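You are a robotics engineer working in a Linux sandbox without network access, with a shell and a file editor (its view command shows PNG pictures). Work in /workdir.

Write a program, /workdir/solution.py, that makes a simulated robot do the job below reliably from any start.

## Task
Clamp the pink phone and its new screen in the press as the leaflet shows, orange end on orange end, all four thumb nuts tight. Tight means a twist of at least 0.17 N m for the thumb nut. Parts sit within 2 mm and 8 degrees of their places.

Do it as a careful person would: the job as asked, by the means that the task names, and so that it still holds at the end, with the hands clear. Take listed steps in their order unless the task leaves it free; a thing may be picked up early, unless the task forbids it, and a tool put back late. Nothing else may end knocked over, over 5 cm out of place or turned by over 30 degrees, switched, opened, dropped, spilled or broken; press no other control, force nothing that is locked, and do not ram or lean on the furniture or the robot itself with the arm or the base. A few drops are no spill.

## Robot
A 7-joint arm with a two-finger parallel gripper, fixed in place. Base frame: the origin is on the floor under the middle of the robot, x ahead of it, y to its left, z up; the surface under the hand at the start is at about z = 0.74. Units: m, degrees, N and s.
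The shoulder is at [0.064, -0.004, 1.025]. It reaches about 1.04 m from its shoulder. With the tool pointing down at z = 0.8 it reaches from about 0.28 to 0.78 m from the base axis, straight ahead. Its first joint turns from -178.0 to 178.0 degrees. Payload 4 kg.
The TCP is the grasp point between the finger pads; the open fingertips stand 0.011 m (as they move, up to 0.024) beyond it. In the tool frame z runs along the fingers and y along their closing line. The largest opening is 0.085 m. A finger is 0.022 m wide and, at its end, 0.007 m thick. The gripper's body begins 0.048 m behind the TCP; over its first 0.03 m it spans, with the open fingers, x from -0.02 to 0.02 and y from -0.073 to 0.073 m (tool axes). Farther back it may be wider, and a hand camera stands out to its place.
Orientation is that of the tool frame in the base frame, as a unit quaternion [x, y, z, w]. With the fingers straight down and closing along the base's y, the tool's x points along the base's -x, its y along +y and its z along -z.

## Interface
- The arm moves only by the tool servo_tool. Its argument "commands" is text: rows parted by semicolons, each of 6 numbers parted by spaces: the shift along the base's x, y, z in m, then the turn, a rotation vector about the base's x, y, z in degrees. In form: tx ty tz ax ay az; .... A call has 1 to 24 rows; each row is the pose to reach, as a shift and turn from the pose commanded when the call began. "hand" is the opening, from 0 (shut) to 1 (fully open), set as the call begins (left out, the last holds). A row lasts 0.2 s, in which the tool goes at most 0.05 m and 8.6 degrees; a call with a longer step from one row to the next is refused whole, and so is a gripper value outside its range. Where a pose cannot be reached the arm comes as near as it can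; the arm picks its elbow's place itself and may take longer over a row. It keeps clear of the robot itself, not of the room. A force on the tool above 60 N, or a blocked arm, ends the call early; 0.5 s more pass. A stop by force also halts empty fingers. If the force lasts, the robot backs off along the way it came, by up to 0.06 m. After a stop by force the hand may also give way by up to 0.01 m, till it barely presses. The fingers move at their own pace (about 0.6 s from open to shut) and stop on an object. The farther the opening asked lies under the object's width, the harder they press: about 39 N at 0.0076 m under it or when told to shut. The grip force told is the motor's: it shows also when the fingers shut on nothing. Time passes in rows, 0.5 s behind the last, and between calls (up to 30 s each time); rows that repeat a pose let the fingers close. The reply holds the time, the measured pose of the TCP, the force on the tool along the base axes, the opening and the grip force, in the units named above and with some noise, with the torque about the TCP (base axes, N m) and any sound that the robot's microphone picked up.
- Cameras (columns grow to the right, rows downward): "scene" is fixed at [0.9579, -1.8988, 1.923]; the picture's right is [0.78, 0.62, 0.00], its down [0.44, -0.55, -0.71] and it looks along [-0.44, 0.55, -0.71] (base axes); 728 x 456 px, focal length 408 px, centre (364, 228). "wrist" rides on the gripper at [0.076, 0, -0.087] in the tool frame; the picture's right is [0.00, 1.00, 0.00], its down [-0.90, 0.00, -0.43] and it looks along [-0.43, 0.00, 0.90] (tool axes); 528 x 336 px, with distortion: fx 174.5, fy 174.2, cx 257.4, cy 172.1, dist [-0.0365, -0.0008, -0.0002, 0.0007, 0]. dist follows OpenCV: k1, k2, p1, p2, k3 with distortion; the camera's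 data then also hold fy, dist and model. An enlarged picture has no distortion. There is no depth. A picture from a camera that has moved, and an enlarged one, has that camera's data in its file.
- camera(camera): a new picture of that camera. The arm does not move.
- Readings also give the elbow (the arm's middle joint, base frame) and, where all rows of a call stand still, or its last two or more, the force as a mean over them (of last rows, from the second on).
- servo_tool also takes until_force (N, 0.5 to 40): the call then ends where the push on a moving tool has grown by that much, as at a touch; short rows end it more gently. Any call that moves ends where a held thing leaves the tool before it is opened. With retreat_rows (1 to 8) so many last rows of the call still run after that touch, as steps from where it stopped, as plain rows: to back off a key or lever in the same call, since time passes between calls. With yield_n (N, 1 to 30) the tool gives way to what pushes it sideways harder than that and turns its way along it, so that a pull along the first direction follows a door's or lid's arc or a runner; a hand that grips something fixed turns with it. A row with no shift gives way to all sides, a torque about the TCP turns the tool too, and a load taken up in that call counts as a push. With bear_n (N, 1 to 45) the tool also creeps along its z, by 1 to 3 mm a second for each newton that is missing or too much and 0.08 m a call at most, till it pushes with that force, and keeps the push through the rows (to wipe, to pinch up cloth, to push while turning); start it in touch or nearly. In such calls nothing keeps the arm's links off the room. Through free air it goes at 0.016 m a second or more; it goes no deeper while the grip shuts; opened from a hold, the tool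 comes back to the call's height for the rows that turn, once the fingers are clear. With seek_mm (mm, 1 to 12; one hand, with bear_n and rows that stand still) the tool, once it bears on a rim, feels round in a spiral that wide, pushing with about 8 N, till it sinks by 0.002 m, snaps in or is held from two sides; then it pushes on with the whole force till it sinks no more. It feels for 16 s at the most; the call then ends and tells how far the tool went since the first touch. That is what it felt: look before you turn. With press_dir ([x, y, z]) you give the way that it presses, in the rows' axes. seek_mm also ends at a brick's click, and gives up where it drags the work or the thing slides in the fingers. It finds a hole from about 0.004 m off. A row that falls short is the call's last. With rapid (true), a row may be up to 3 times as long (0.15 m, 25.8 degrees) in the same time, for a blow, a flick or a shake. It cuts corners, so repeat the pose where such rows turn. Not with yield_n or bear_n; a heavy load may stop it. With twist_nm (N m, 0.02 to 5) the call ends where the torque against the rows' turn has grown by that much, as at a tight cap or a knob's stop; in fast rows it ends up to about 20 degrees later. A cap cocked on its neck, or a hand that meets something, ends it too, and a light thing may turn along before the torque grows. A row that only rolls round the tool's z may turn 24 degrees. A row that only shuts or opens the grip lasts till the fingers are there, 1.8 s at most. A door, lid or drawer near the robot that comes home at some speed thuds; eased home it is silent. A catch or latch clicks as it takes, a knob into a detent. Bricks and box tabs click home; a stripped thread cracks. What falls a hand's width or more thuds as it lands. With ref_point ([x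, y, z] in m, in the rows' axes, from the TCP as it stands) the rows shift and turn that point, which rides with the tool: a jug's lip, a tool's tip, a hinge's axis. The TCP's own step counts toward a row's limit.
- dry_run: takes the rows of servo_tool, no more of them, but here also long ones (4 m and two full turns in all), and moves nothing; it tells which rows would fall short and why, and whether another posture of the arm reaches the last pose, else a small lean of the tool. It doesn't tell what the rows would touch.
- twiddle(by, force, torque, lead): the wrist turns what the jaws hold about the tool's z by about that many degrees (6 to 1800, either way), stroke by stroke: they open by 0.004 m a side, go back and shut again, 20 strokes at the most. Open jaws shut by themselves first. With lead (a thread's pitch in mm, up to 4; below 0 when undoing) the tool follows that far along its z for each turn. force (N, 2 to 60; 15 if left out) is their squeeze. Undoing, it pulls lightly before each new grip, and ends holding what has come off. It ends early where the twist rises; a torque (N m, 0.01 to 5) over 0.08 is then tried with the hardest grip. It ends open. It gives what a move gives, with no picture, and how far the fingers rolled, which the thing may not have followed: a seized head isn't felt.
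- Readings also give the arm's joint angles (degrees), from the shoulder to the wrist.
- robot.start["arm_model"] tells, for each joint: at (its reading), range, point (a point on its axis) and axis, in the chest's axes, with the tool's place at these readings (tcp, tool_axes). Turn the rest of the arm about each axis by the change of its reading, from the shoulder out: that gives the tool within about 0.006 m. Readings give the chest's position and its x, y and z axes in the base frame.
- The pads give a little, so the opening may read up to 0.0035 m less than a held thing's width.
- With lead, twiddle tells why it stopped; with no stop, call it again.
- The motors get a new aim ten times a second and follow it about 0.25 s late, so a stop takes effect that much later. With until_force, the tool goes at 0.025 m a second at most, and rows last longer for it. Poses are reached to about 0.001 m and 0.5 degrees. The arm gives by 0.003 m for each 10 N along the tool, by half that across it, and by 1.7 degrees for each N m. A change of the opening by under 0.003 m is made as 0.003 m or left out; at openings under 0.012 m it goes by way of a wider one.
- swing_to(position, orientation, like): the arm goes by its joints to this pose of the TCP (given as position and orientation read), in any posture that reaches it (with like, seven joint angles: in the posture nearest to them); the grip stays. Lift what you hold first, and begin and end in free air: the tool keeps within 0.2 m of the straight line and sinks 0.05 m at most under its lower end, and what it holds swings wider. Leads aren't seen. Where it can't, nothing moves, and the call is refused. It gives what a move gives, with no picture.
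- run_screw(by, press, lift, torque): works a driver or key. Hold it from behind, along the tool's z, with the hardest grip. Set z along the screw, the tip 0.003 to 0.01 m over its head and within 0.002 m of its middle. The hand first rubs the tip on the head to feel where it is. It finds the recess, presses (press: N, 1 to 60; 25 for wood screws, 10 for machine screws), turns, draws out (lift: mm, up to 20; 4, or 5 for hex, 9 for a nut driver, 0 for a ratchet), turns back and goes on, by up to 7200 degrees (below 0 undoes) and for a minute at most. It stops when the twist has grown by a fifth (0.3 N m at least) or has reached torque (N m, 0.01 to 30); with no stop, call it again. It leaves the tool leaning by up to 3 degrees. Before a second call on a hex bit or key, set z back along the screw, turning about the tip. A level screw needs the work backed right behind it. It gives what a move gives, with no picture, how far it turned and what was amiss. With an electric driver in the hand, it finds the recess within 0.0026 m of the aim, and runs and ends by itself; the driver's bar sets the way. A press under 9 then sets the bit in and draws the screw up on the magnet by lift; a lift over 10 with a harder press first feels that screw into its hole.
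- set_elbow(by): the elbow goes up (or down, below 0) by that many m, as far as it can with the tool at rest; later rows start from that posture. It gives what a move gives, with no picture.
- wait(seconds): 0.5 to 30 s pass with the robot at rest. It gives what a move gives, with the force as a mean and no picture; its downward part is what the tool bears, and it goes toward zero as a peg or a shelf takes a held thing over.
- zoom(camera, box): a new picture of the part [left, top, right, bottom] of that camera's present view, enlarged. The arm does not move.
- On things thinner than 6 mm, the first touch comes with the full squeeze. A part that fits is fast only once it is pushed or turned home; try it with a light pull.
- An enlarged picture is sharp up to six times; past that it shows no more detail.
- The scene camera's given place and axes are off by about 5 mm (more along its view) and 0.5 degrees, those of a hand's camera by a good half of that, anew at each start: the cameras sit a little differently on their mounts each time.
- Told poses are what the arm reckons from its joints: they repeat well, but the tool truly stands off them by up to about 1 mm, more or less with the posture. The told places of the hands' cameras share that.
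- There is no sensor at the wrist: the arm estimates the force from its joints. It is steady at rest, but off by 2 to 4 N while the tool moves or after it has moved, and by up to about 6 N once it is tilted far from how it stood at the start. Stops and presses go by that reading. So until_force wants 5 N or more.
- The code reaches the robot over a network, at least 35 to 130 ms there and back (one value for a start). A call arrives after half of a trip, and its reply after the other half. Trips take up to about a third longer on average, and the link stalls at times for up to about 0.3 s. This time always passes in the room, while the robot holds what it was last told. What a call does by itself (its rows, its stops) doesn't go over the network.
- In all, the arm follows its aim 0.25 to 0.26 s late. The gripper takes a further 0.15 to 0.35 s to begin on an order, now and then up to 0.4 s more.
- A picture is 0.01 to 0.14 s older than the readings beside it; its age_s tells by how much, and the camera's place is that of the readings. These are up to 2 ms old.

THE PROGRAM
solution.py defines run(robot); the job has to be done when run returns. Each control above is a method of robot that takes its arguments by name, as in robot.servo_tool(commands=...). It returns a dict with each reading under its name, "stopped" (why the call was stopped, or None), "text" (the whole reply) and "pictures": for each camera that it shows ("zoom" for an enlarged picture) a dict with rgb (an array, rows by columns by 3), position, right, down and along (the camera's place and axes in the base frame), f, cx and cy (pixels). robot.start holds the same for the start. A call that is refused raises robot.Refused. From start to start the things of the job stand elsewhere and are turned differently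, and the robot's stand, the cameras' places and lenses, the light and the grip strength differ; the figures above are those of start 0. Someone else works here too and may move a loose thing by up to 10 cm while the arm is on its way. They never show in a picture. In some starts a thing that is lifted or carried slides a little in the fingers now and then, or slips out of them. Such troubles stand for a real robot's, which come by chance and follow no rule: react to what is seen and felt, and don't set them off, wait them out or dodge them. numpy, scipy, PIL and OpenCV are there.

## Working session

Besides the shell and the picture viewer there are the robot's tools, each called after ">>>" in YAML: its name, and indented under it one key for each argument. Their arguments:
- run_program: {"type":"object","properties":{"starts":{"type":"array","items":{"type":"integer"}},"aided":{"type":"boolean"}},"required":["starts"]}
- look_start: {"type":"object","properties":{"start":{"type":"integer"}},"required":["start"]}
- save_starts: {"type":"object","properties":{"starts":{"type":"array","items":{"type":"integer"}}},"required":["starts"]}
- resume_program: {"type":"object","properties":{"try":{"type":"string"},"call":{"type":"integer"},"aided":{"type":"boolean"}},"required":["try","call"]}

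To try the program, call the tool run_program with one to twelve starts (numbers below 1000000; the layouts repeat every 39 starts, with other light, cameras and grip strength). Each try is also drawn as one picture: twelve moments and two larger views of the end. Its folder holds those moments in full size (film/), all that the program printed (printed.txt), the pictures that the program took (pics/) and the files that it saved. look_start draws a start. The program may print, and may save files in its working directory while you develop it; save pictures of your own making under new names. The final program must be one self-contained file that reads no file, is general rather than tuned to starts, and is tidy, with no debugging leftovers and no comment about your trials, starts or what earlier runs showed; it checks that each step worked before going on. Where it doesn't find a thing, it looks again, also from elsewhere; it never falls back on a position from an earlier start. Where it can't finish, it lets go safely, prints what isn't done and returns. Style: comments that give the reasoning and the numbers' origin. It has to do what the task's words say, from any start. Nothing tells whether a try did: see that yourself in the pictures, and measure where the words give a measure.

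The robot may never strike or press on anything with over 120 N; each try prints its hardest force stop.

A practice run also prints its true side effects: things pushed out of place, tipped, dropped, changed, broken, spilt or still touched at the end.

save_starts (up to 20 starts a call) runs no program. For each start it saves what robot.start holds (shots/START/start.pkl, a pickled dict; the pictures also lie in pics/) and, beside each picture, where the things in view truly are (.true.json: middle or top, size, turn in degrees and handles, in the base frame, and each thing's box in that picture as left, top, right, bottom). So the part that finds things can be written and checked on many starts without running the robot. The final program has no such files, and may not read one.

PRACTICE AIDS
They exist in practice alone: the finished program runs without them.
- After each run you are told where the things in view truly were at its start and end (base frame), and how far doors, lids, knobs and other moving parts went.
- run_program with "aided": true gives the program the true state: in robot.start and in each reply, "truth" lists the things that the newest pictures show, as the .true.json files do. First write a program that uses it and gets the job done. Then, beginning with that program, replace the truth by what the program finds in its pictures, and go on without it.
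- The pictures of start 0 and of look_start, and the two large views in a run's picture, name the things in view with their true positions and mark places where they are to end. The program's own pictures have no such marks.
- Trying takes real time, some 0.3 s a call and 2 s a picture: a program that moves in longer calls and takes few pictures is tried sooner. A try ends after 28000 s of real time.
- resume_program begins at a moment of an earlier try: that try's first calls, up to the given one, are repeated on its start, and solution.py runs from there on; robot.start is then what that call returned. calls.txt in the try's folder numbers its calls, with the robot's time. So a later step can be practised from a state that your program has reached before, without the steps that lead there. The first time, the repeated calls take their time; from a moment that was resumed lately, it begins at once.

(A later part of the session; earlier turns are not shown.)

```bash
cd /workdir
f(){ awk -v a=$2 -v b=$3 -F'[][]' '$2>=a && $2<=b' runs/021_start$1/dev.txt | grep -E 'took|locate.* 2 |hand' | sed -e 's/raw z [^ ]* //' -e 's/hand kept.*err/hand err/' | cut -c1-118; }; f 12 106 146; echo; f 13 365 403; echo; f 14 294 333
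```

```text
[115]  locate corner block 2 0.77 tilt 91.50 err [-0.3  0.6  0.7] tilt 92/90
[118]  took corner block lean 31 pitch 60 [-0.68  0.   19.1 ] 22.70 19.00 [ 63  40   4 138 -43 -28  -1]
[127]  locate corner block 2 0.84 tilt 90.52 err [0.3 0.2 2.2] tilt 91/90
[130]  took corner block lean 30 pitch 60 [-0.    0.   18.82] 22.70 20.10 [  8  41 -11 127   2 -17  14]
[139]  locate corner block 2 0.72 tilt 90.18 err [0.2 0.4 1.8] tilt 90/90
[142]  took corner block lean 30 pitch 60 [-0.59  0.   18.06] 22.70 19.30 [  7  41 -12 128   0 -17  16]

[372]  locate thumb nut 2 0.73 tilt 90.15 err [ 0.5 -1.2  0.4] tilt 90/90
[375]  took thumb nut lean 10 pitch 100 [ 0.42 -0.   20.86] 23.90 20.70 [43 69  2 38 -2 62  4]
[384]  locate thumb nut 2 0.79 tilt 90.42 err [-0.2 -0.9  0.4] tilt 90/90
[387]  took thumb nut lean 11 pitch 80 [-0.2   0.   19.13] 23.20 20.30 [36 63  5 53 -1 74  5]
[396]  locate thumb nut 2 0.80 tilt 90.56 err [ 0.5 -0.6  0.7] tilt 91/90
[399]  took thumb nut lean 17 pitch 80 [ 0.16  0.   19.64] 23.70 20.00 [ 42  67  11  45   0  82 -17]

[302]  locate buffer 2 0.90 tilt 91.11 err [0.4 0.3 0.4] tilt 89/90
[305]  took buffer lean 19 pitch 70 [ 0.03 -0.   21.85] 14.80 17.90 [ 44  49   4  91 -30  47 -60]
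[314]  locate buffer 2 0.93 tilt 90.85 err [1.4 0.8 0.8] tilt 89/90
[317]  took buffer lean 19 pitch 70 [-0.22  0.   21.8 ] 14.80 17.80 [26 64 -3 54  5 81 10]
[326]  locate buffer 2 0.73 tilt 90.29 err [1.1 1.  0.8] tilt 90/90
[329]  took buffer lean 20 pitch 70 [-0.08 -0.   21.95] 14.80 17.50 [ 22  42  -4 107   7  10  -1]
```

```bash
cd /workdir && wc -l src/*
```

```text
    6 src/0_head.py
  171 src/a_geometry.py
  109 src/b_kit.py
  259 src/c_vision.py
  234 src/d_finding.py
  149 src/e_arm.py
  289 src/f_bench.py
  447 src/g_job.py
   82 src/z_debug.py
 1746 total
```

```bash
cd /workdir && cat src/0_head.py src/a_geometry.py src/b_kit.py
```

```text
"""Clamps a phone and its new screen in the screen press, step by step as its leaflet shows.

Every part is found by fitting its shape to the wrist camera's pictures: first in a survey of the
bench, then from close by before the grasp, again in the fingers over its seat and once more when
it has been let go. Lengths are in mm and angles in degrees; poses are 4 x 4 matrices.
"""
import re
from contextlib import contextmanager, suppress
from copy import copy
from functools import lru_cache

import cv2
import numpy as np
from scipy.spatial.transform import Rotation

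X, Y, Z = np.eye(3)


# ---------------------------------------------------------------- poses

def frame(rotation=np.eye(3), place=(0, 0, 0)):
    pose = np.eye(4)
    pose[:3, :3], pose[:3, 3] = rotation, place
    return pose


def turn(vector):
    return Rotation.from_rotvec(vector, degrees=True).as_matrix()


def rotvec(rotation):
    return Rotation.from_matrix(rotation).as_rotvec(degrees=True)


def flat(x=0., y=0., z=0., yaw=0.):
    return frame(turn(yaw * Z), (x, y, z))


def shifted(pose, by):
    return frame(pose[:3, :3], pose[:3, 3] + by)


def inverse(pose):
    return frame(pose[:3, :3].T, -pose[:3, :3].T @ pose[:3, 3])


def carry(pose, points):
    return np.asarray(points, float) @ pose[:3, :3].T + pose[:3, 3]


def norm(vectors):
    return np.linalg.norm(vectors, axis=-1)


def unit(vectors):
    return vectors / np.maximum(norm(vectors), 1e-9)[..., None]


def arc(cosine):
    return np.degrees(np.arccos(np.clip(cosine, -1, 1)))


def bearing(vector):
    return np.degrees(np.arctan2(vector[..., 1], vector[..., 0]))


def grid(xs, ys=(0,), zs=(0,)):
    return np.stack(np.meshgrid(xs, ys, zs, indexing='ij'), -1).reshape(-1, 3).astype(float)


def span(half, step):
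    """Evenly spaced values over -half..half, with 0 among them."""
    return np.arange(-round(half / step), round(half / step) + 1) * step


# ---------------------------------------------------------------- shapes

def outline(hx, hy, radius=0., at=(0, 0)):
    """Anticlockwise rounded rectangle; a circle where the radius equals both half sizes."""
    points = []
    for quarter, corner in enumerate(((1, 1), (-1, 1), (-1, -1), (1, -1))):
        angle = np.radians(90 * quarter + np.linspace(0, 90, 9))
        points.append(np.multiply(corner, (hx - radius, hy - radius))
                      + radius * np.c_[np.cos(angle), np.sin(angle)])
    points = np.vstack(points)
    return points[norm(points - np.roll(points, 1, 0)) > 1e-6] + at


def circle(radius, at=(0, 0)):
    return outline(radius, radius, radius, at)


def loft(step, *levels):
    """Samples along the edges of a body drawn through (outline, z) levels.

    A row holds a point, the edge's direction, the normals of the two faces that meet
    there and the length it stands for.
    """
    rings = np.array([np.c_[line, np.full(len(line), z)] for line, z in levels])
    along, rise = np.roll(rings, -1, 1) - rings, np.diff(rings, axis=0)
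    walls = unit(np.cross(along[:-1], rise))
    cap = np.broadcast_to(Z, (1,) + rings.shape[1:])
    edges = np.concatenate([
        np.concatenate([rings, along, np.concatenate([-cap, walls]), np.concatenate([walls, cap])], 2),
        np.concatenate([rings[:-1], rise, walls, np.roll(walls, 1, 1)], 2)]).reshape(-1, 12)
    rows = []
    for edge in edges:
        length = norm(edge[3:6])
        count = int(np.ceil(length / step))
        rows += [np.r_[edge[:3] + edge[3:6] * (k + .5) / count, edge[3:6] / length, edge[6:], length / count]
                 for k in range(count)]
    return np.array(rows)


class Shape:
    """A body as rounded boxes (x, y, z, half sizes, corner radius) and as the edges it shows."""

    def __init__(self, boxes, edges=()):
        self.boxes = np.array(boxes, float)
        self.radius = (norm(self.boxes[:, :3]) + norm(self.boxes[:, 3:6])).max()
        if len(edges):
            self.edges = np.vstack(edges)
            self.sharp = (self.edges[:, 6:9] * self.edges[:, 9:12]).sum(1) < .85

    def distance(self, points):
        """Signed distance of points from the body, below 0 inside."""
        least = np.inf
        for box in self.boxes:
            beyond = np.abs(points - box[:3]) - box[3:6]
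            x, y = beyond[..., 0] + box[6], beyond[..., 1] + box[6]
            side = np.hypot(np.maximum(x, 0), np.maximum(y, 0)) + np.minimum(np.maximum(x, y), 0) - box[6]
            z = beyond[..., 2]
            least = np.minimum(least, np.hypot(np.maximum(side, 0), np.maximum(z, 0))
                               + np.minimum(np.maximum(side, z), 0))
        return least

    def skin(self, step):
        """Points over the body's surface, about `step` apart."""
        points = []
        for box in self.boxes:
            cube = grid(*(np.linspace(-1, 1, 1 + int(np.ceil(2 * half / step))) for half in box[3:6]))
            cube = cube[np.abs(cube).max(1) == 1] * box[3:6]
            over = np.maximum(np.abs(cube[:, :2]) - box[3:5] + box[6], 0)
            cube[:, :2] -= np.sign(cube[:, :2]) * unit(over) * np.maximum(norm(over) - box[6], 0)[:, None]
            points.append(cube + box[:3])
        return np.vstack(points)

    def seen_from(self, eye):
        """Points, directions and weights of the edges that show from `eye`.

        A fold between two faces in view counts half, as both may be lit alike, and less where
        one is seen edge-on, as it then falls together with the outline.
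        """
        ray = unit(eye - self.edges[:, :3])
        first, second = ((self.edges[:, k:k + 3] * ray).sum(1) for k in (6, 9))
        fold = self.sharp * np.clip(2.5 * np.minimum(first, second), 0, .5)
        weight = self.edges[:, 12] * np.maximum((first > 0) != (second > 0), fold)
        edges, ray, weight = self.edges[weight > 0], ray[weight > 0], weight[weight > 0]
        steps = np.arange(1.5, min(self.radius, 50) + 2, 3)[:, None, None]
        clear = self.distance(edges[:, :3] + steps * ray).min(0) > -.3
        return edges[clear, :3], edges[clear, 3:6], weight[clear]


def mark(line, z, worth=1., step=2.):
    """Edges of a hole's rim or a coloured patch on the top (z > 0) or the underside of a body."""
    edges = loft(step, (line, z), (line, z + 1))
    edges = edges[edges[:, 2] == z]
    edges[:, 6:9], edges[:, 9:12], edges[:, 12] = Z, -Z, edges[:, 12] * worth
    return edges


def prism(hx, hy, radius, height, holes=(), patches=(), step=2.):
    """A hole is short but tells a round part's lean better than its outline does, so it counts double."""
    line, z = outline(hx, hy, radius), height / 2
    return Shape([(0, 0, 0, hx, hy, z, radius)],
                 [loft(step, (line, -z), (line, z))] + [mark(hole, end, 2) for hole in holes for end in (z, -z)]
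                 + [mark(patch, z, step=step) for patch in patches])


# ---------------------------------------------------------------- the kit
# Sizes were measured by fitting these shapes to pictures of the kit from many sides.
# A part's origin is its middle. The press's is the middle of its base's top face, with x
# along it to the robot's right and y away from the robot.

CORNERS = ((1, 1), (-1, 1), (-1, -1), (1, -1))
BASE_HEIGHT, PAD_HEIGHT, STUD_TIP = 14., 5., 49.4
STUDS = [np.multiply(corner, (36., 47.)) for corner in CORNERS]
PEGS = [np.multiply(corner, (69.4, 36.4)) for corner in CORNERS]
BOARD_HEIGHT, RISER_HEIGHT = 5., 12.  # green boards, and the strips on them that hold up the long parts


def press_shape():
    boxes = [(0, 0, -7, 86, 62, 7, 6.7), (0, 0, 2.5, 51, 25, 2.5, 4.5)]
    base, pad = outline(86, 62, 6.7), outline(51, 25, 4.5)
    edges = [loft(4, (base, -BASE_HEIGHT), (base, 0)), loft(4, (pad, 0), (pad, PAD_HEIGHT))]
    edges[0] = edges[0][edges[0][:, 2] == 0]  # the foot is lost in the base's own shadow
    for stud, peg in zip(STUDS, PEGS):
        boxes += [(*stud, 12.35, 6, 6, 12.35, 6), (*stud, 24.5, 3, 3, 24.5, 3), (*peg, 4.2, 3.4, 3.4, 4.2, 0)]
        edges += [loft(4, (circle(6, stud), 0), (circle(6, stud), 24.7)),
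                  loft(4, (circle(3, stud), 24.7), (circle(3, stud), 48.4), (circle(2, stud), STUD_TIP)),
                  loft(3, (outline(3.4, 3.4, at=peg), 0), (outline(3.4, 3.4, at=peg), 8.6),
                       (outline(2.4, 2.4, at=peg), 9.6))]
    return Shape(boxes, edges)


def block_shape():
    def ell(notch):
        return np.array([(11.5, 11.5), (-11.5, 11.5), (-11.5, notch), (notch, notch), (notch, -11.5), (11.5, -11.5)])

    hole = outline(3.7, 3.7, at=(4.5, 4.5))
    return Shape([(5.5, 0, 0, 6, 11.5, 9.5, 0), (0, 5.5, 0, 11.5, 6, 9.5, 0)],
                 [loft(2, (ell(-2.5), -9.5), (ell(-2.5), 7.5), (ell(-.5), 9.5)), mark(hole, 9.5), mark(hole, -9.5)])


def nut_shape():
    """A wheel 24 x 10 mm on a collar 4 mm high."""
    wheel, collar, hole = circle(12), circle(6), circle(3.2)
    return Shape([(0, 0, 2, 12, 12, 5, 12), (0, 0, -5, 6, 6, 2, 6)],
                 [loft(2, (wheel, -3), (wheel, 7)), loft(2, (collar, -7), (collar, -3)), mark(hole, 7, 2), mark(hole, -7, 2)])


PRESS = press_shape()
LEAFLET_DEPTH, LEAFLET_HEIGHT = 193., 265.  # a leaflet is the sloping face of a wedge


class Kind:
    """One sort of part.

    paint: (colour, points) pairs by which it is told from other things.
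    bite: how far above its underside the fingertips should end.
    spin: the turn about its z after which it counts as the same (0: any).
    """

    def __init__(self, name, shape, size, paint, bite, spin):
        self.name, self.shape, self.paint, self.bite, self.spin = name, shape, paint, bite, spin
        self.size = np.array(size, float)
        self.long = size[0] > 50
        self.skin = shape.skin(6)


def on_circle(radius, z):
    return np.c_[circle(radius), np.full(32, z)]


def slab(height, *patches):
    return prism(62, 29, 7, height, patches=patches, step=4)


BLOCK = Kind('corner block', block_shape(), (23, 23, 19),
             [('white', np.vstack([grid((-9, -6, -3), (2, 6, 9.5), [9.5]), grid((2, 6, 9.5), (-9, -6, -3), [9.5])]))],
             bite=4, spin=360)
PHONE = Kind('phone', slab(7, outline(58.3, 25.3, 3.5)), (124, 58, 7),
             [('pink', grid(span(50, 10), (-27.2, 27.2), [3.5])), ('orange', grid((47, 53), span(9, 3), [3.5]))],
             bite=-1, spin=360)
SCREEN = Kind('screen', slab(2.6), (124, 58, 2.6),
              [('black', grid(np.arange(-56, 44, 8), span(24, 8), [1.3])),
               ('orange', grid((51.5, 57.5), span(9, 3), [1.3]))],
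              bite=-3, spin=360)
PLATE = Kind('pressure plate', slab(10), (124, 58, 10),
             [('bare', grid(span(54, 6), span(22, 5.5), [5])), ('bare', grid((-53, -50, 50, 53), span(9, 3), [5]))],
             bite=1, spin=180)
BAR = Kind('clamp bar', prism(58, 9, 2, 8, [circle(3.4, (x, 0)) for x in (-47, 47)], step=3), (116, 18, 8),
           [('red', grid(span(40, 5), (-5, 0, 5), [4]))], bite=1.5, spin=180)
BUFFER = Kind('buffer', prism(8, 8, 8, 10, [circle(3.3)]), (16, 16, 10), [('yellow', on_circle(5.7, 5))], bite=2, spin=0)
NUT = Kind('thumb nut', nut_shape(), (24, 24, 14), [('black', on_circle(7.5, 7))], bite=2.5, spin=0)


# ---------------------------------------------------------------- the hand

def fingertip(opening):
    """How far the tips stand beyond the TCP: 11 mm when open, 24 mm shut, on links 57.5 mm long."""
    return np.sqrt(57.5 ** 2 - (opening / 2 - 5.5) ** 2) - 33


def finger_shape(opening):
    """Pads (22 mm wide, 7 mm thick), the thicker links behind them and the knuckles."""
    tip, gap = fingertip(opening), opening / 2
    return Shape([box for side in (1, -1) for box in (
        (0, side * (gap + 3.75), tip - 19, 11, 3.75, 19, 0),
        (0, side * (gap + 10), tip - 28, 8, 4, 19, 0),
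        (0, side * (gap + 15), tip - 47, 14, 12, 13, 0),
        (0, side * (gap + 16), (tip - 128) / 2, 20, 15, (tip + 28) / 2, 0))])


# The gripper's body, the wrist behind it and the camera on its bracket, taken generously.
HAND_BODY = Shape([(0, 0, -63, 20, 40, 15, 0), (0, 0, -200, 48, 48, 122, 48), (70, 0, -105, 28, 35, 24, 0)]).skin(20)
```

```bash
cd /workdir && cat src/f_bench.py
```

```text
# ---------------------------------------------------------------- planning

PLAY = 9.  # the fingers come down and let go this much wider than the part
HOVER = 55.  # how far back along its axis the tool stands for the last look before a grasp
DRAG = 80.  # how far a part is dragged that cannot be gripped where it lies
# In the press's frame: the shelf unit that stands off the bench's front left corner, with room to spare.
SHELF = Shape([(-600, -470, 0, 300, 300, 2000, 0)])
RESTAGE = 70.  # cost of having to put a part down and take it anew, in degrees of lean


class Part:
    def __init__(self, kind, pose, likeness=1., tumbled=False):
        self.kind, self.pose, self.likeness, self.tumbled = kind, pose, likeness, tumbled
        self.missed = []  # the tool's poses at grasps that have failed

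    @property
    def place(self):
        return self.pose[:3, 3]


class Seat:
    """Where a part belongs on the press, and over how many mm of its way down it is guided."""

    def __init__(self, kind, x, y, bottom, yaw, guided):
        self.kind, self.pose, self.guided = kind, flat(x, y, bottom + kind.size[2] / 2, yaw), guided


def cheapest(costs, *extras):
    """The least of costs[k] plus extra(k) for all extras, and its k (None if all are infinite).

    The extras are dear, so they are worked out only as long as k can still win by 1 or more.
    """
    least, choice = np.inf, None
    for k in np.argsort(costs):
        total = costs[k]
        if total >= least - 1:
            break
        for extra in extras:
            total += extra(k) if total < least else 0
        if total < least:
            least, choice = total, k
    return least, choice


def closeness(gap):
    """A cost for passing something by this gap: slight from 6 mm on, as places are good to 1 or 2 mm."""
    return 60 * np.exp(-gap / 2) if gap > .5 else np.inf


@lru_cache(None)
def hand_points(opening):
    fingers = finger_shape(opening).boxes
    return np.vstack([Shape(fingers[[0, 1, 2, 4, 5, 6]]).skin(6), Shape(fingers[[3, 7]]).skin(15), HAND_BODY])


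@lru_cache(None)
def grasps(kind):
    """Ways to take a part: the tool's poses in its frame as it comes, the same once it holds, and their costs.

    The pads always close on its sides, never on top and bottom. A hand that comes rolled squares up
    a block as it shuts, and a long part about half way; a round one needs no roll.
    """
    depth, width = kind.size[2] / 2 - kind.bite, kind.size[1]
    pitches, lifts = np.r_[-15:35:5, 40:341:10], np.arange(0, depth + 1.6, 2)
    if kind.long:
        angles, offsets = grid((0, 180), span(30, 5), span(12, 4)), grid(span(24, 12), (0, 1.5, 3))
    elif kind.spin:
        angles, offsets = grid(range(0, 360, 90), pitches, span(16, 8)), grid(span(5, 5), lifts)
    else:
        angles, offsets = grid(range(0, 360, 10), pitches), grid([0], lifts)
    angles, (shift, lift, _) = np.repeat(angles, len(offsets), 0), np.tile(offsets, (len(angles), 1)).T
    along = Rotation.from_euler('z', angles[:, :1], degrees=True).apply(X)
    back = fingertip(width) - depth + lift
    coming, squared = np.tile(np.eye(4), (2, len(angles), 1, 1))
    for poses, rolled in ((coming, 1), (squared, kind.long / 2)):
        poses[:, :3, :3] = Rotation.from_euler('ZYX', angles * (1, 1, rolled), degrees=True).as_matrix() @ DOWN
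        poses[:, :3, 3] = shift[:, None] * along - back[:, None] * poses[:, :3, 2]
    # The share of each side's height that its pad covers: a rolled hand has one pad ride high.
    middle, half = kind.shape.boxes[0, [2, 5]]
    flanks = (np.cross(Z, along)[:, None, None] * np.array([-width / 2, width / 2])[:, None, None]
              + (middle + half * np.linspace(-.95, .95, 20))[:, None] * Z
              + (kind.long * shift[:, None] * along - coming[:, :3, 3])[:, None, None]) @ coming[:, None, :3, :3]
    cover = ((abs(flanks[..., 0]) < 11) & (flanks[..., 2] < fingertip(width))).mean(2).min(1)
    costs = arc(-squared[:, 2, 2]) + 3 * abs(angles[:, 2]) + abs(shift) / (2 if kind.long else .5) + 2 * lift
    return coming, squared, np.where(cover * 2 * half > min(4, half), costs + 40 * (1 - cover), np.inf)


class Bench:
    """What is known to lie where, and the poses and ways that keep the hand clear of it."""

    def __init__(self, press):
        self.press, self.loose, self.seated = press, [], []
        # Till they are seen, leaflets are taken to stand all along the back, nearer than any can.
        self.leaflets = [(900, press @ flat(0, 135, -BASE_HEIGHT))]
        self.leaflets_seen = []
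        self.mats = np.empty((0, 3))  # plain, free places on the green boards
        self.risers = []  # (width, pose) of the undersides of long parts that have been taken away
        self.floor = 36.  # the least height of a way: it clears a block that lies on a board

    @property
    def table(self):
        return self.press[2, 3] - BASE_HEIGHT

    @contextmanager
    def raised(self, by):
        """For a while, all ways go that much higher."""
        self.floor += by
        try:
            yield
        finally:
            self.floor -= by

    def covers(self, place):
        """Whether the place is on this job's stretch of the bench."""
        along, back, _ = carry(inverse(self.press), place)
        return -300 < along < 480 and -240 < back < 340

    def book(self, part, seat):
        self.loose.remove(part)
        self.seated.append(seat)

    def built(self):
        """The press and the parts on it, as (shape, pose)."""
        return [(PRESS, self.press)] + [(seat.kind.shape, self.press @ seat.pose) for seat in self.seated]

    def gap(self, points, but=None):
        """The least distance of the points from anything that stands on the bench (15 mm at most)."""
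        solids = self.built() + [(part.kind.shape, part.pose) for part in self.loose if part is not but]
        points = np.reshape(points, (-1, 3))
        least = min(15., SHELF.distance(carry(inverse(self.press), points)).min())
        for half, foot in self.leaflets:
            shape, pose = leaflet_body(half, foot)
            least = min(least, shape.distance(carry(inverse(pose), points)).min() - 5)
        points = points[points[:, 2] < self.table + 100]
        for shape, pose in solids:
            near = points[norm(points - pose[:3, 3]) < shape.radius + least]
            if len(near):
                least = min(least, shape.distance(carry(inverse(pose), near)).min())
        return least

    def hand_cost(self, tool, opening, but=None):
        """The cost of how near the hand comes to things on its way along its axis to this pose."""
        points = hand_points(round(opening))
        return closeness(self.gap([carry(tool @ flat(z=-back), points) for back in (0, 20, HOVER)], but))

    def route(self, start, goal, points):
        """The lowest clear way for a hand with these points: up, across (round a leaflet if need be), down.

        It keeps low so that a part that slips out does not fall far.
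        """
        back = self.press[:3, 1]
        for needed, rise, _ in grid((8, 3), (0, 16, 38, 64, 100, 160, 250)):
            floor = self.table + self.floor + rise
            first, last = (shifted(end, Z * max(0, floor - carry(end, points)[:, 2].min())) for end in (start, goal))
            detour = [shifted(end, -back * max(0, (end[:3, 3] - self.press[:3, 3]) @ back)) for end in (first, last)]
            for corners in ([first, last], [first, *detour, last]):
                poses = [first] + [pose for ends in zip(corners, corners[1:]) for pose in line(*ends, 12)]
                if norm(wrist(np.array(poses))).max() < 734 and all(
                        self.gap([carry(pose, points) for pose in poses[k:k + 6]]) > needed for k in range(0, len(poses), 6)):
                    return corners + [goal]
        raise Mishap('no clear way')

    def vantage(self, point, distance, slant, now, heading=None):
        """A pose from which the camera sees the point `slant` degrees inward of the fingers' direction."""
        side = bearing(point - SHOULDER)
        outward = np.cross(turn(side * Z) @ X, Z)
        poses, costs = [], []
        for way in side + 180 + span(135, 15) if heading is None else [heading]:
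            for lean in range(-20, 56, 5):
                rotation = attitude(way, lean * outward)
                ray = rotation @ turn(-slant * Y) @ Z
                for farther in (1, 1.25, 1.5):
                    poses.append(frame(rotation, point - farther * distance * ray - rotation @ MOUNT[:3, 3]))
                    costs.append(arc(-ray[2]) + abs(lean) / 3 + 60 * (farther - 1) + arc(-turn(way * Z)[:, 0] @ now[:3, 0]) / 20)

        def hidden(k):
            sight = np.linspace(point, (poses[k] @ MOUNT)[:3, 3], 30)
            return 40 * (self.gap(sight[sight[:, 2] > self.table + 75]) < 3)

        _, k = cheapest(costs + strain(np.array(poses)), hidden,
                        lambda k: closeness(self.gap(carry(poses[k], hand_points(60))) - 4))
        if k is None:
            raise Mishap('no place to look from')
        return poses[k]

    def seating(self, seats, grasp, now=None):
        """The best (cost, seat, tool pose) for a part that the tool holds at `grasp`, its pose in the part's frame."""
        kind = seats[0].kind
        if kind is NUT and (arc(-grasp[2, 2]) > 4 or norm((grasp @ flat(z=20))[:2, 3]) > 1.5):
            return np.inf, None, None  # it is to be turned about the tool's axis
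        turns = [flat(yaw=yaw) for yaw in range(0, 360, kind.spin or 15)]
        options = [(seat, self.press @ seat.pose @ way @ grasp) for seat in seats for way in turns]
        tools = np.array([tool for _, tool in options])
        lean = arc(-tools[:, 2, 2])
        costs = np.where(lean < 32, strain(tools), np.inf)
        if now is not None:
            costs += arc(tools[:, :3, 0] @ now[:3, 0]) / 10
        cost, k = cheapest(costs, lambda k: self.hand_cost(shifted(tools[k], 2.5 * Z), kind.size[1] + PLAY) / 4)
        return (cost, *options[k]) if k is not None else (cost, None, None)

    def grasping(self, part, seats, view, now):
        """The best way to take the part: the tool's pose, and its pose in the part's frame once it holds."""
        coming, squared, costs = grasps(part.kind)
        tools, width = part.pose @ coming, part.kind.size[1]
        lean = arc(-tools[:, 2, 2])
        costs = np.where(lean < 56, costs + lean / 4 + arc(tools[:, :3, 0] @ now[:3, 0]) / 30, np.inf)
        costs += np.maximum(strain(tools), strain(tools @ flat(z=-HOVER)))
        for missed in part.missed:
            costs += 50 * np.exp(-(norm(tools[:, :3, 2] - missed[:3, 2]) + norm(np.cross(tools[:, :3, 1], missed[:3, 1]))) / .4)
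        tips = np.vstack([grid(span(12, 3), side * (gap / 2 + np.array([0, 4, 8.5])), [fingertip(gap)])
                          for side in (1, -1) for gap in (width + 3, width + PLAY)])
        clutter, known = view.clutter(carry(part.pose, part.kind.skin + 3 * unit(part.kind.skin))), {}

        def afterwards(k):
            key = (squared[k] if part.kind.spin else squared[k, 2]).round(3).tobytes()
            if key not in known:
                known[key] = min(self.seating(seats, squared[k])[0], RESTAGE)
            return known[key]

        def ground(k):
            """Fingertips should neither reach into the table or a board nor come down where the picture is not plain."""
            points = carry(tools[k], tips)
            under = np.c_[points[:, :2], np.full(len(points), self.table + BOARD_HEIGHT)]
            depth = (self.table + BOARD_HEIGHT * view.read(view.colour('green'), under) - points[:, 2]).max()
            if carry(tools[k], HAND_BODY)[:, 2].min() < self.table + 15:
                return np.inf
            return 25 * max(0, depth + .8) + 60 * view.read(clutter, under).mean()

        _, k = cheapest(costs, afterwards, ground, lambda k: self.hand_cost(tools[k], width + PLAY, part))
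        return (None, None) if k is None else (tools[k], squared[k])

    def dragging(self, part, view):
        """How to drag a part into the open under the shut fingertips: the tool's pose and its shift."""
        skin = carry(part.pose, part.kind.skin)
        top, tips = np.r_[part.place[:2], skin[:, 2].max()], grid(span(11, 11), span(7.5, 7.5), [fingertip(0)])
        tools = []
        for heading, *lean in grid(range(0, 360, 15), span(45, 5), span(45, 5)):
            rotation = attitude(heading, np.r_[lean, 0])
            points = tips @ rotation.T
            tools.append(frame(rotation, top - points[points[:, 2] < points[:, 2].min() + 1].mean(0)))
        tools = np.array(tools)
        costs = arc(-tools[:, 2, 2]) + 100 * abs(tools[:, 2, 1]) + np.maximum(strain(tools), strain(tools @ flat(z=-HOVER)))
        _, k = cheapest(costs, lambda k: self.hand_cost(tools[k], 0, part))
        if k is None:
            raise Mishap(f'the {part.kind.name} is out of reach')
        tool, clutter = tools[k], view.clutter(skin + 3 * unit(skin - part.place))
        body = np.vstack([skin[skin[:, 2] > skin[:, 2].min() + 2], carry(tool, hand_points(0))])

        def cost(shift):
            way = np.linspace(.2, 1, 5)[:, None, None] * shift
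            room = part.place + shift + on_circle(part.kind.shape.radius + 25, 0)
            return (closeness(self.gap(body + way, part)) + strain(shifted(tool, shift)) - 2 * self.gap(room, part)
                    + 100 * view.read(clutter, skin + way).mean() + abs(norm((part.place + shift - SHOULDER)[:2]) - 550) / 4)

        shift = min(on_circle(DRAG, 0), key=cost)
        if cost(shift) == np.inf:
            raise Mishap(f'the {part.kind.name} is hemmed in')
        return tool, shift

    def resting(self, kind, grasp, now):
        """Where to put down a held part so that it can be taken better, as its pose.

        A long part goes back on a riser. A small one goes on a free place of a board: upright if
        the grasp allows it, else on its side, which is half way there.
        """
        if kind.long:
            poses = [riser @ flat(z=kind.size[2] / 2, yaw=yaw) for width, riser in self.risers for yaw in (0, 180)
                     if width == kind.size[1]]
        else:
            closing, poses = unit(grasp[:3, 1] * (1, 1, 0)), []
            mats = self.mats[np.argsort(norm(self.mats - self.press[:3, 3]))[:400:8]]
            for tilt, yaw, _ in grid((0, -90, 90), range(0, 360, 30)):
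                rotation = turn(yaw * Z) @ turn(tilt * closing)
                poses += [frame(rotation, mat - Z * (kind.skin @ rotation.T)[:, 2].min()) for mat in mats]
        poses = np.reshape(poses, (-1, 4, 4))
        tools, room = poses @ grasp, kind.shape.radius + 22
        upright = np.array([frame(attitude(bearing(pose[:3, 3] - SHOULDER) + 180), pose[:3, 3] + HOVER * Z) for pose in poses])
        lean = arc(-tools[:, 2, 2])
        costs = np.where(lean < 56, arc(poses[:, 2, 2]) + lean / 4 + norm(poses[:, :3, 3] - now[:3, 3]) / 50, np.inf)
        _, k = cheapest(costs + strain(tools) + strain(upright.reshape(-1, 4, 4)),
                        lambda k: closeness(carry(tools[k], HAND_BODY)[:, 2].min() - self.table - 15),
                        lambda k: closeness(self.gap(poses[k][:3, 3] + on_circle(1, 0) * np.linspace(0, room, 4)[:, None, None])
                                            if not kind.long else self.gap(carry(poses[k], kind.skin))),
                        lambda k: self.hand_cost(tools[k], kind.size[1] + PLAY))
        if k is None:
            raise Mishap(f'no place to put the {kind.name} down')
        return poses[k]
```

```bash
cd /workdir && sed -n 1,260p src/g_job.py
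```

```text
# ---------------------------------------------------------------- the job
# The leaflet's steps in its order. Heights are those of the undersides over the base: the pad,
# then each layer on the last. The orange ends point along x; the nuts go on crosswise.

STEPS = (
    [Seat(BLOCK, 64.9 * x, 31.9 * y, 0, 90 * k, guided=9.6) for k, (x, y) in enumerate(CORNERS)],
    [Seat(PHONE, 0, 0, 5, 0, guided=14)],
    [Seat(SCREEN, 0, 0, 12, 0, guided=7)],
    [Seat(PLATE, 0, 0, 14.6, 0, guided=4.4)],
    [Seat(BAR, x, 0, 24.7, 90, guided=24.7) for x in (-36, 36)],
    [Seat(BUFFER, *stud, 32.7, 0, guided=16.7) for stud in STUDS],
    *([Seat(NUT, *STUDS[k], 43, 0, guided=6.4)] for k in (0, 2, 1, 3)))
SEATS = [seat for step in STEPS for seat in step]
TABLE = 740.  # roughly; the press is then felt for
TWIST = .34  # N m: twice the 0.17 asked for, as the wrist only estimates it, to some 0.05
THREAD = 4.  # a nut is down after 5 to 6 turns, so not before this many


class Job:
    def __init__(self, robot):
        self.arm, self.bench = Arm(robot), None
        self.held, self.grasp = None, None  # the kind in the fingers, and the tool's pose in that part's frame
        self.strays = []  # (place, tumbled): a part has left this place and is to be looked for round it
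        self.doubted = []  # places where a close look has not borne out a sighting

    def missing(self):
        return [seat for seat in SEATS if not self.bench or seat not in self.bench.seated]

    # ---- getting about

    def travel(self, goal, opening=None):
        arm, options = self.arm, {}
        points = hand_points(round(max(arm.opening, opening or 0)))
        if self.held:
            points = np.vstack([points, carry(inverse(self.grasp), self.held.skin)])
        way = self.bench.route(arm.pose, goal, points)
        if opening is not None:  # the fingers move only once they are clear of what they have let go
            arm.move(way.pop(0))
            options['hand'] = opening / FULL_OPENING
        try:
            arm.move(*way, **options)
        except Mishap:
            if not self.held or arm.squeeze > 5:  # no slip, so something unseen may be in the way
                self.bench.floor = min(self.bench.floor + 25, 400)
            raise
        arm.raise_elbow()

    def look(self, point, half):
        view = self.arm.look(point, half)
        for leaflet in self.bench.leaflets_seen:
            view.hide(leaflet_corners(*leaflet))
        return view

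    def visit(self, point, distance, slant, half, heading=None, opening=None):
        self.travel(self.bench.vantage(point, distance, slant, self.arm.pose, heading), opening)
        return self.look(point, half)

    # ---- finding the work

    def find_press(self):
        """Looks about from high over the bench and the leaflets, ahead of the robot and to its sides."""
        arm = self.arm
        for side in (25, 60, -15, -55):
            out = turn(side * Z) @ X
            near, far = (frame(attitude(side + 180, lean * np.cross(out, Z)), SHOULDER + 420 * out + 55 * Z) for lean in (10, 35))
            with suppress(arm.robot.Refused):
                arm.swing(near)
                for pose in (near, far):
                    arm.move(pose)
                    press = spot_press(arm.look((arm.pose @ MOUNT @ flat(z=400))[:3, 3], 400), TABLE)
                    if press is not None:
                        self.bench = Bench(press)
                        return
        raise Mishap('the press is not in sight')

    def measure_press(self):
        """Fixes the press's pose and the camera's error together, from five sides and a touch on its pad."""
        arm, bench = self.arm, self.bench
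        with bench.raised(250):  # where the leaflets stand is known only roughly as yet
            view = self.visit(bench.press[:3, 3], 330, 12, 150, bearing(bench.press[:3, 0]) + 270)
        press = spot_press(view, bench.table)
        if press is None:
            raise Mishap('the press is not where it seemed')
        bench.press, yaw = press, bearing(press[:3, 0])
        grey = np.median(view.read(view.rgb, carry(press, grid(span(90, 6), (-75, -55, 55, 75)))), axis=0)
        arm.lens.white = (grey / grey.mean()).astype(np.float32)
        views = [self.visit(press[:3, 3], *((280, -5) if way % 90 else (200, 20)), 85, yaw + way) for way in range(180, 361, 45)]
        press = search(views[2], PRESS, [press @ flat(yaw=by) for by in span(4, 2)], grid(span(12, 2), span(12, 2)), 2)[0]
        pad = frame(attitude(yaw + 360), press[:3, 3] + (PAD_HEIGHT + fingertip(0)) * Z)
        self.travel(shifted(pad, 25 * Z), opening=0)
        if arm.feel(shifted(pad, -20 * Z), force=6, pace=2) < 2:
            raise Mishap('the pad was not felt')
        arm.move(shifted(arm.pose, 6 * Z))
        arm.feel(shifted(arm.pose, -9 * Z), force=6, pace=.5)
        press[2, 3] = arm.pose[2, 3] - fingertip(0) - PAD_HEIGHT + .35  # the soft pad gives by that much
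        found = fit(views, PRESS, press, (10, 10, .1, .3, .3, 3), (6, 5, 4, 3, 2, 1.5, 1, 1, .7, .7), calibrate=True)
        if found.support < .45:
            arm.lens.error = np.eye(4)
            raise Mishap('the press does not match its pictures')
        bench.press = flat(*found.pose[:3, 3], bearing(found.pose[:3, 0]))

    def survey(self, wider=False):
        """Pictures of the bench round the press; the last looks past the right edge of its leaflet."""
        bench = self.bench
        tiles = [(-170, 60), (-170, -125), (60, -125), (60, 60), (280, -125), (280, 60), (330, 230)]
        if wider:
            tiles = [(-190, 150), (-190, -40), (-60, -200), (170, -200), (170, -30), (380, -30), (280, 260)]
        views = [self.visit(carry(bench.press, (*tile, -BASE_HEIGHT)), 380, 12, 190 if wider else 150,
                            bearing(bench.press[:3, 0]) + 270, opening=40) for tile in tiles]
        if not bench.leaflets_seen:
            leaflets = spot_leaflets(views, bench.press)
            bench.leaflets_seen = leaflets
            bench.leaflets = leaflets or bench.leaflets
            for view in views:
                for leaflet in leaflets:
                    view.hide(leaflet_corners(*leaflet))
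        bench.mats = np.vstack([spot_mats(view, bench.table) for view in views])
        bench.loose = []
        self.take_stock(views, {seat.kind for seat in self.missing()}, wider)

    def take_stock(self, views, kinds, tumbled):
        """Adds what the views show of these kinds to the loose parts, the likeliest first."""
        bench = self.bench
        for kind in kinds:
            seen = []
            for view in views:
                view = view.without([carry(bench.press @ seat.pose, seat.kind.skin) for seat in bench.seated
                                     if seat.kind is kind or kind.long and seat.kind.long and not tumbled])
                seen += spot_fallen(view, kind, bench.table, bench.built()) if tumbled else spot(view, kind, bench.table)
            for likeness, pose in sorted(seen, key=lambda sighting: -sighting[0]):
                rivals = [part for part in bench.loose if part.kind is kind]
                doubts = sum(norm((place - pose[:3, 3])[:2]) < 10 for place in self.doubted)
                if (likeness > (.55 if tumbled else .45) and doubts < 2 and bench.covers(pose[:3, 3])
                        and all(norm((part.place - pose[:3, 3])[:2]) > .8 * kind.size[1] for part in rivals)):
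                    bench.loose.append(Part(kind, pose, likeness - .2 * doubts, bool(tumbled or doubts)))
            # There are only so many of each: the rest are look-alikes.
            count = sum(seat.kind is kind for seat in self.missing())
            for part in sorted((part for part in bench.loose if part.kind is kind), key=lambda part: -part.likeness)[count:]:
                bench.loose.remove(part)

    def choose(self, kind):
        """The next part of this kind. One that has strayed is looked for first, as it may be in the way."""
        bench = self.bench
        while self.strays:
            place, tumbled = self.strays.pop()
            self.take_stock([self.visit(np.r_[place[:2], bench.table], 330, 5, 150, opening=40)], [kind], tumbled)
        for wider in (False, True, None):
            parts = [part for part in bench.loose if part.kind is kind]
            if parts:
                return max(parts, key=lambda part: part.likeness + part.tumbled - .6 * len(part.missed))
            if wider is not None:
                self.survey(wider)
        raise Mishap(f'no {kind.name} is in sight')

    # ---- taking a part

    def locate(self, part, views):
        """Fits the part to close pictures; it has strayed if the newest does not show it there."""
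        kind, table = part.kind, self.bench.table
        others = self.bench.built() if part.tumbled else ()
        found = close_fit(views, kind, part.pose, part.tumbled, others)
        if (found.support < (.62 if len(views) == 1 else .5)
                or fit(views[-1:], kind.shape, found.pose, [.3] * 6, [.7], others).support < .45):
            self.bench.loose.remove(part)
            self.strays.append((part.place, part.tumbled))
            self.doubted.append(part.place)
            raise Mishap(f'the {kind.name} is not where it was')
        pose = found.pose
        if kind is BUFFER and pose[2, 2] < 0:  # it is the same either way up
            pose = pose @ frame(turn(180 * X))
        # What lies flat lies on a known level, which is surer than the pictures' depth.
        levels = table + kind.size[2] / 2 + np.array([0, BOARD_HEIGHT] + [RISER_HEIGHT] * kind.long)
        level = levels[np.abs(levels - pose[2, 3]).argmin()]
        if arc(pose[2, 2]) < (10 if len(views) == 1 else 3.5) and abs(level - pose[2, 3]) < 2.6:
            pose = flat(*pose[:2, 3], level, bearing(pose[:3, 0]))
            pose = fit(views, kind.shape, pose, (2, 2, .01, .01, .01, 2), (1.5, 1, .7, .5)).pose
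        part.pose = pose

    def drag(self, part):
        """The pads stick better than the bench does, so a light press on a part's top takes it along."""
        arm = self.arm
        tool, shift = self.bench.dragging(part, self.visit(part.place, 330, 5, 150))
        self.travel(tool @ flat(z=-HOVER), opening=0)
        arm.move(tool @ flat(z=-10))
        arm.feel(shifted(tool, -4 * Z), force=5)
        arm.follow(line(arm.pose, shifted(arm.pose, shift), 4), bear_n=5, press_dir=[0, 0, -1])
        arm.move(arm.pose @ flat(z=-30))
        self.bench.loose.remove(part)
        self.strays.append((part.place + shift, part.tumbled))

    def take(self, part, seats, above):
        """Plans the grasp with the view from above, looks again from where the hand will come down, and grips."""
        arm, bench, kind = self.arm, self.bench, part.kind
        width, views = kind.size[1], [above]
        for _ in range(4):
            tool, grasp = bench.grasping(part, seats, above, arm.pose)
            if tool is None or len(part.missed) > 2:
                self.drag(part)
                raise Mishap(f'the {kind.name} could not be gripped where it lay')
            settled = len(views) > 1 and norm(rotvec(tool[:3, :3] @ arm.pose[:3, :3].T)) < 20
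            self.travel(tool @ flat(z=-HOVER))
            if settled:
                break
            views[1:] = [self.look(part.place, kind.shape.radius + 12)]
            self.locate(part, views)
        if not self.pinch(part, tool):
            arm.grip(width + PLAY)
            arm.move(tool @ flat(z=-HOVER))
            part.missed.append(tool)
            part.tumbled = True
            raise Mishap(f'the fingers missed the {kind.name}')
        bench.loose.remove(part)
        if kind.long and abs(part.place[2] - kind.size[2] / 2 - bench.table - RISER_HEIGHT) < .5:
            bench.risers.append((width, part.pose @ flat(z=-kind.size[2] / 2)))
        error = (inverse(tool) @ arm.pose)[:3, 3]
        self.held, self.grasp = kind, grasp @ flat(error[0], 0, error[2])

    def pinch(self, part, tool):
        """Comes down along the tool's axis and shuts the fingers; tells whether they hold the part."""
        arm, kind = self.arm, part.kind
        width, height = kind.size[1:]
        tight = width - 4  # 4 mm under the width presses with some 19 N
        short = arm.feel(tool, force=8, slow=height + 5, pace=2)
        if kind is SCREEN and part.place[2] < self.bench.table + BOARD_HEIGHT + height:
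            # Off its riser it is so thin that the pads ride over it unless their tips bear on the ground.
            arm.feel(shifted(tool, -5 * Z), force=5, pace=.5)
            arm.follow([arm.pose] * 8, hand=tight / FULL_OPENING, bear_n=6)
        elif short < height - kind.bite - 4:
            if short > 1:  # a fingertip has met something, but enough of the part is left above it
                arm.move(arm.pose @ flat(z=-1.5))
            arm.grip(tight)
            if kind is NUT and norm(carry(inverse(self.bench.press), part.place)[:2] - STUDS).min() < 3:
                self.unscrew()
        return arm.squeeze > 8 and abs(arm.opening - width) < 3.5

    def check_grasp(self):
        """Measures how the part lies in the fingers: it may have slid along the pads or swung between them."""
        arm, shape = self.arm, self.held.shape
        expected, axes = arm.pose @ inverse(self.grasp), arm.pose[:3, :3]
        view = arm.look(expected[:3, 3], shape.radius + 8)
        kept = fit([view], shape, expected, (1.5, .5, .3, .5, 1, 1), (1.5, 1, .7, .5), axes=axes)
        swung = [frame(turn(swing * axes[:, 1]) @ expected[:3, :3], expected[:3, 3])
                 for swing in span(45, 2.5 if self.held.long else 5)]
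        shifts = grid(span(12, 1), [0], range(-4, 13)) @ axes.T
        guesses = [expected] + search(view, shape, [expected], shifts, 1) + search(view, shape, swung, shifts, 1)
        slid = max((fit([view], shape, guess, (2, .5, 2, 2, 4, 1), (1.5, 1, .7, .5), axes=axes) for guess in guesses),
                   key=lambda found: found.score)
        found = slid if slid.support > kept.support + .04 else kept
        if found.support < .4:
            raise Mishap(f'the {self.held.name} cannot be made out in the fingers')
        self.grasp = inverse(found.pose) @ arm.pose

    def let_go(self):
        kind, self.held = self.held, None
        self.arm.grip(kind.size[1] + PLAY)

    def put_down(self):
        arm, bench, kind = self.arm, self.bench, self.held
```

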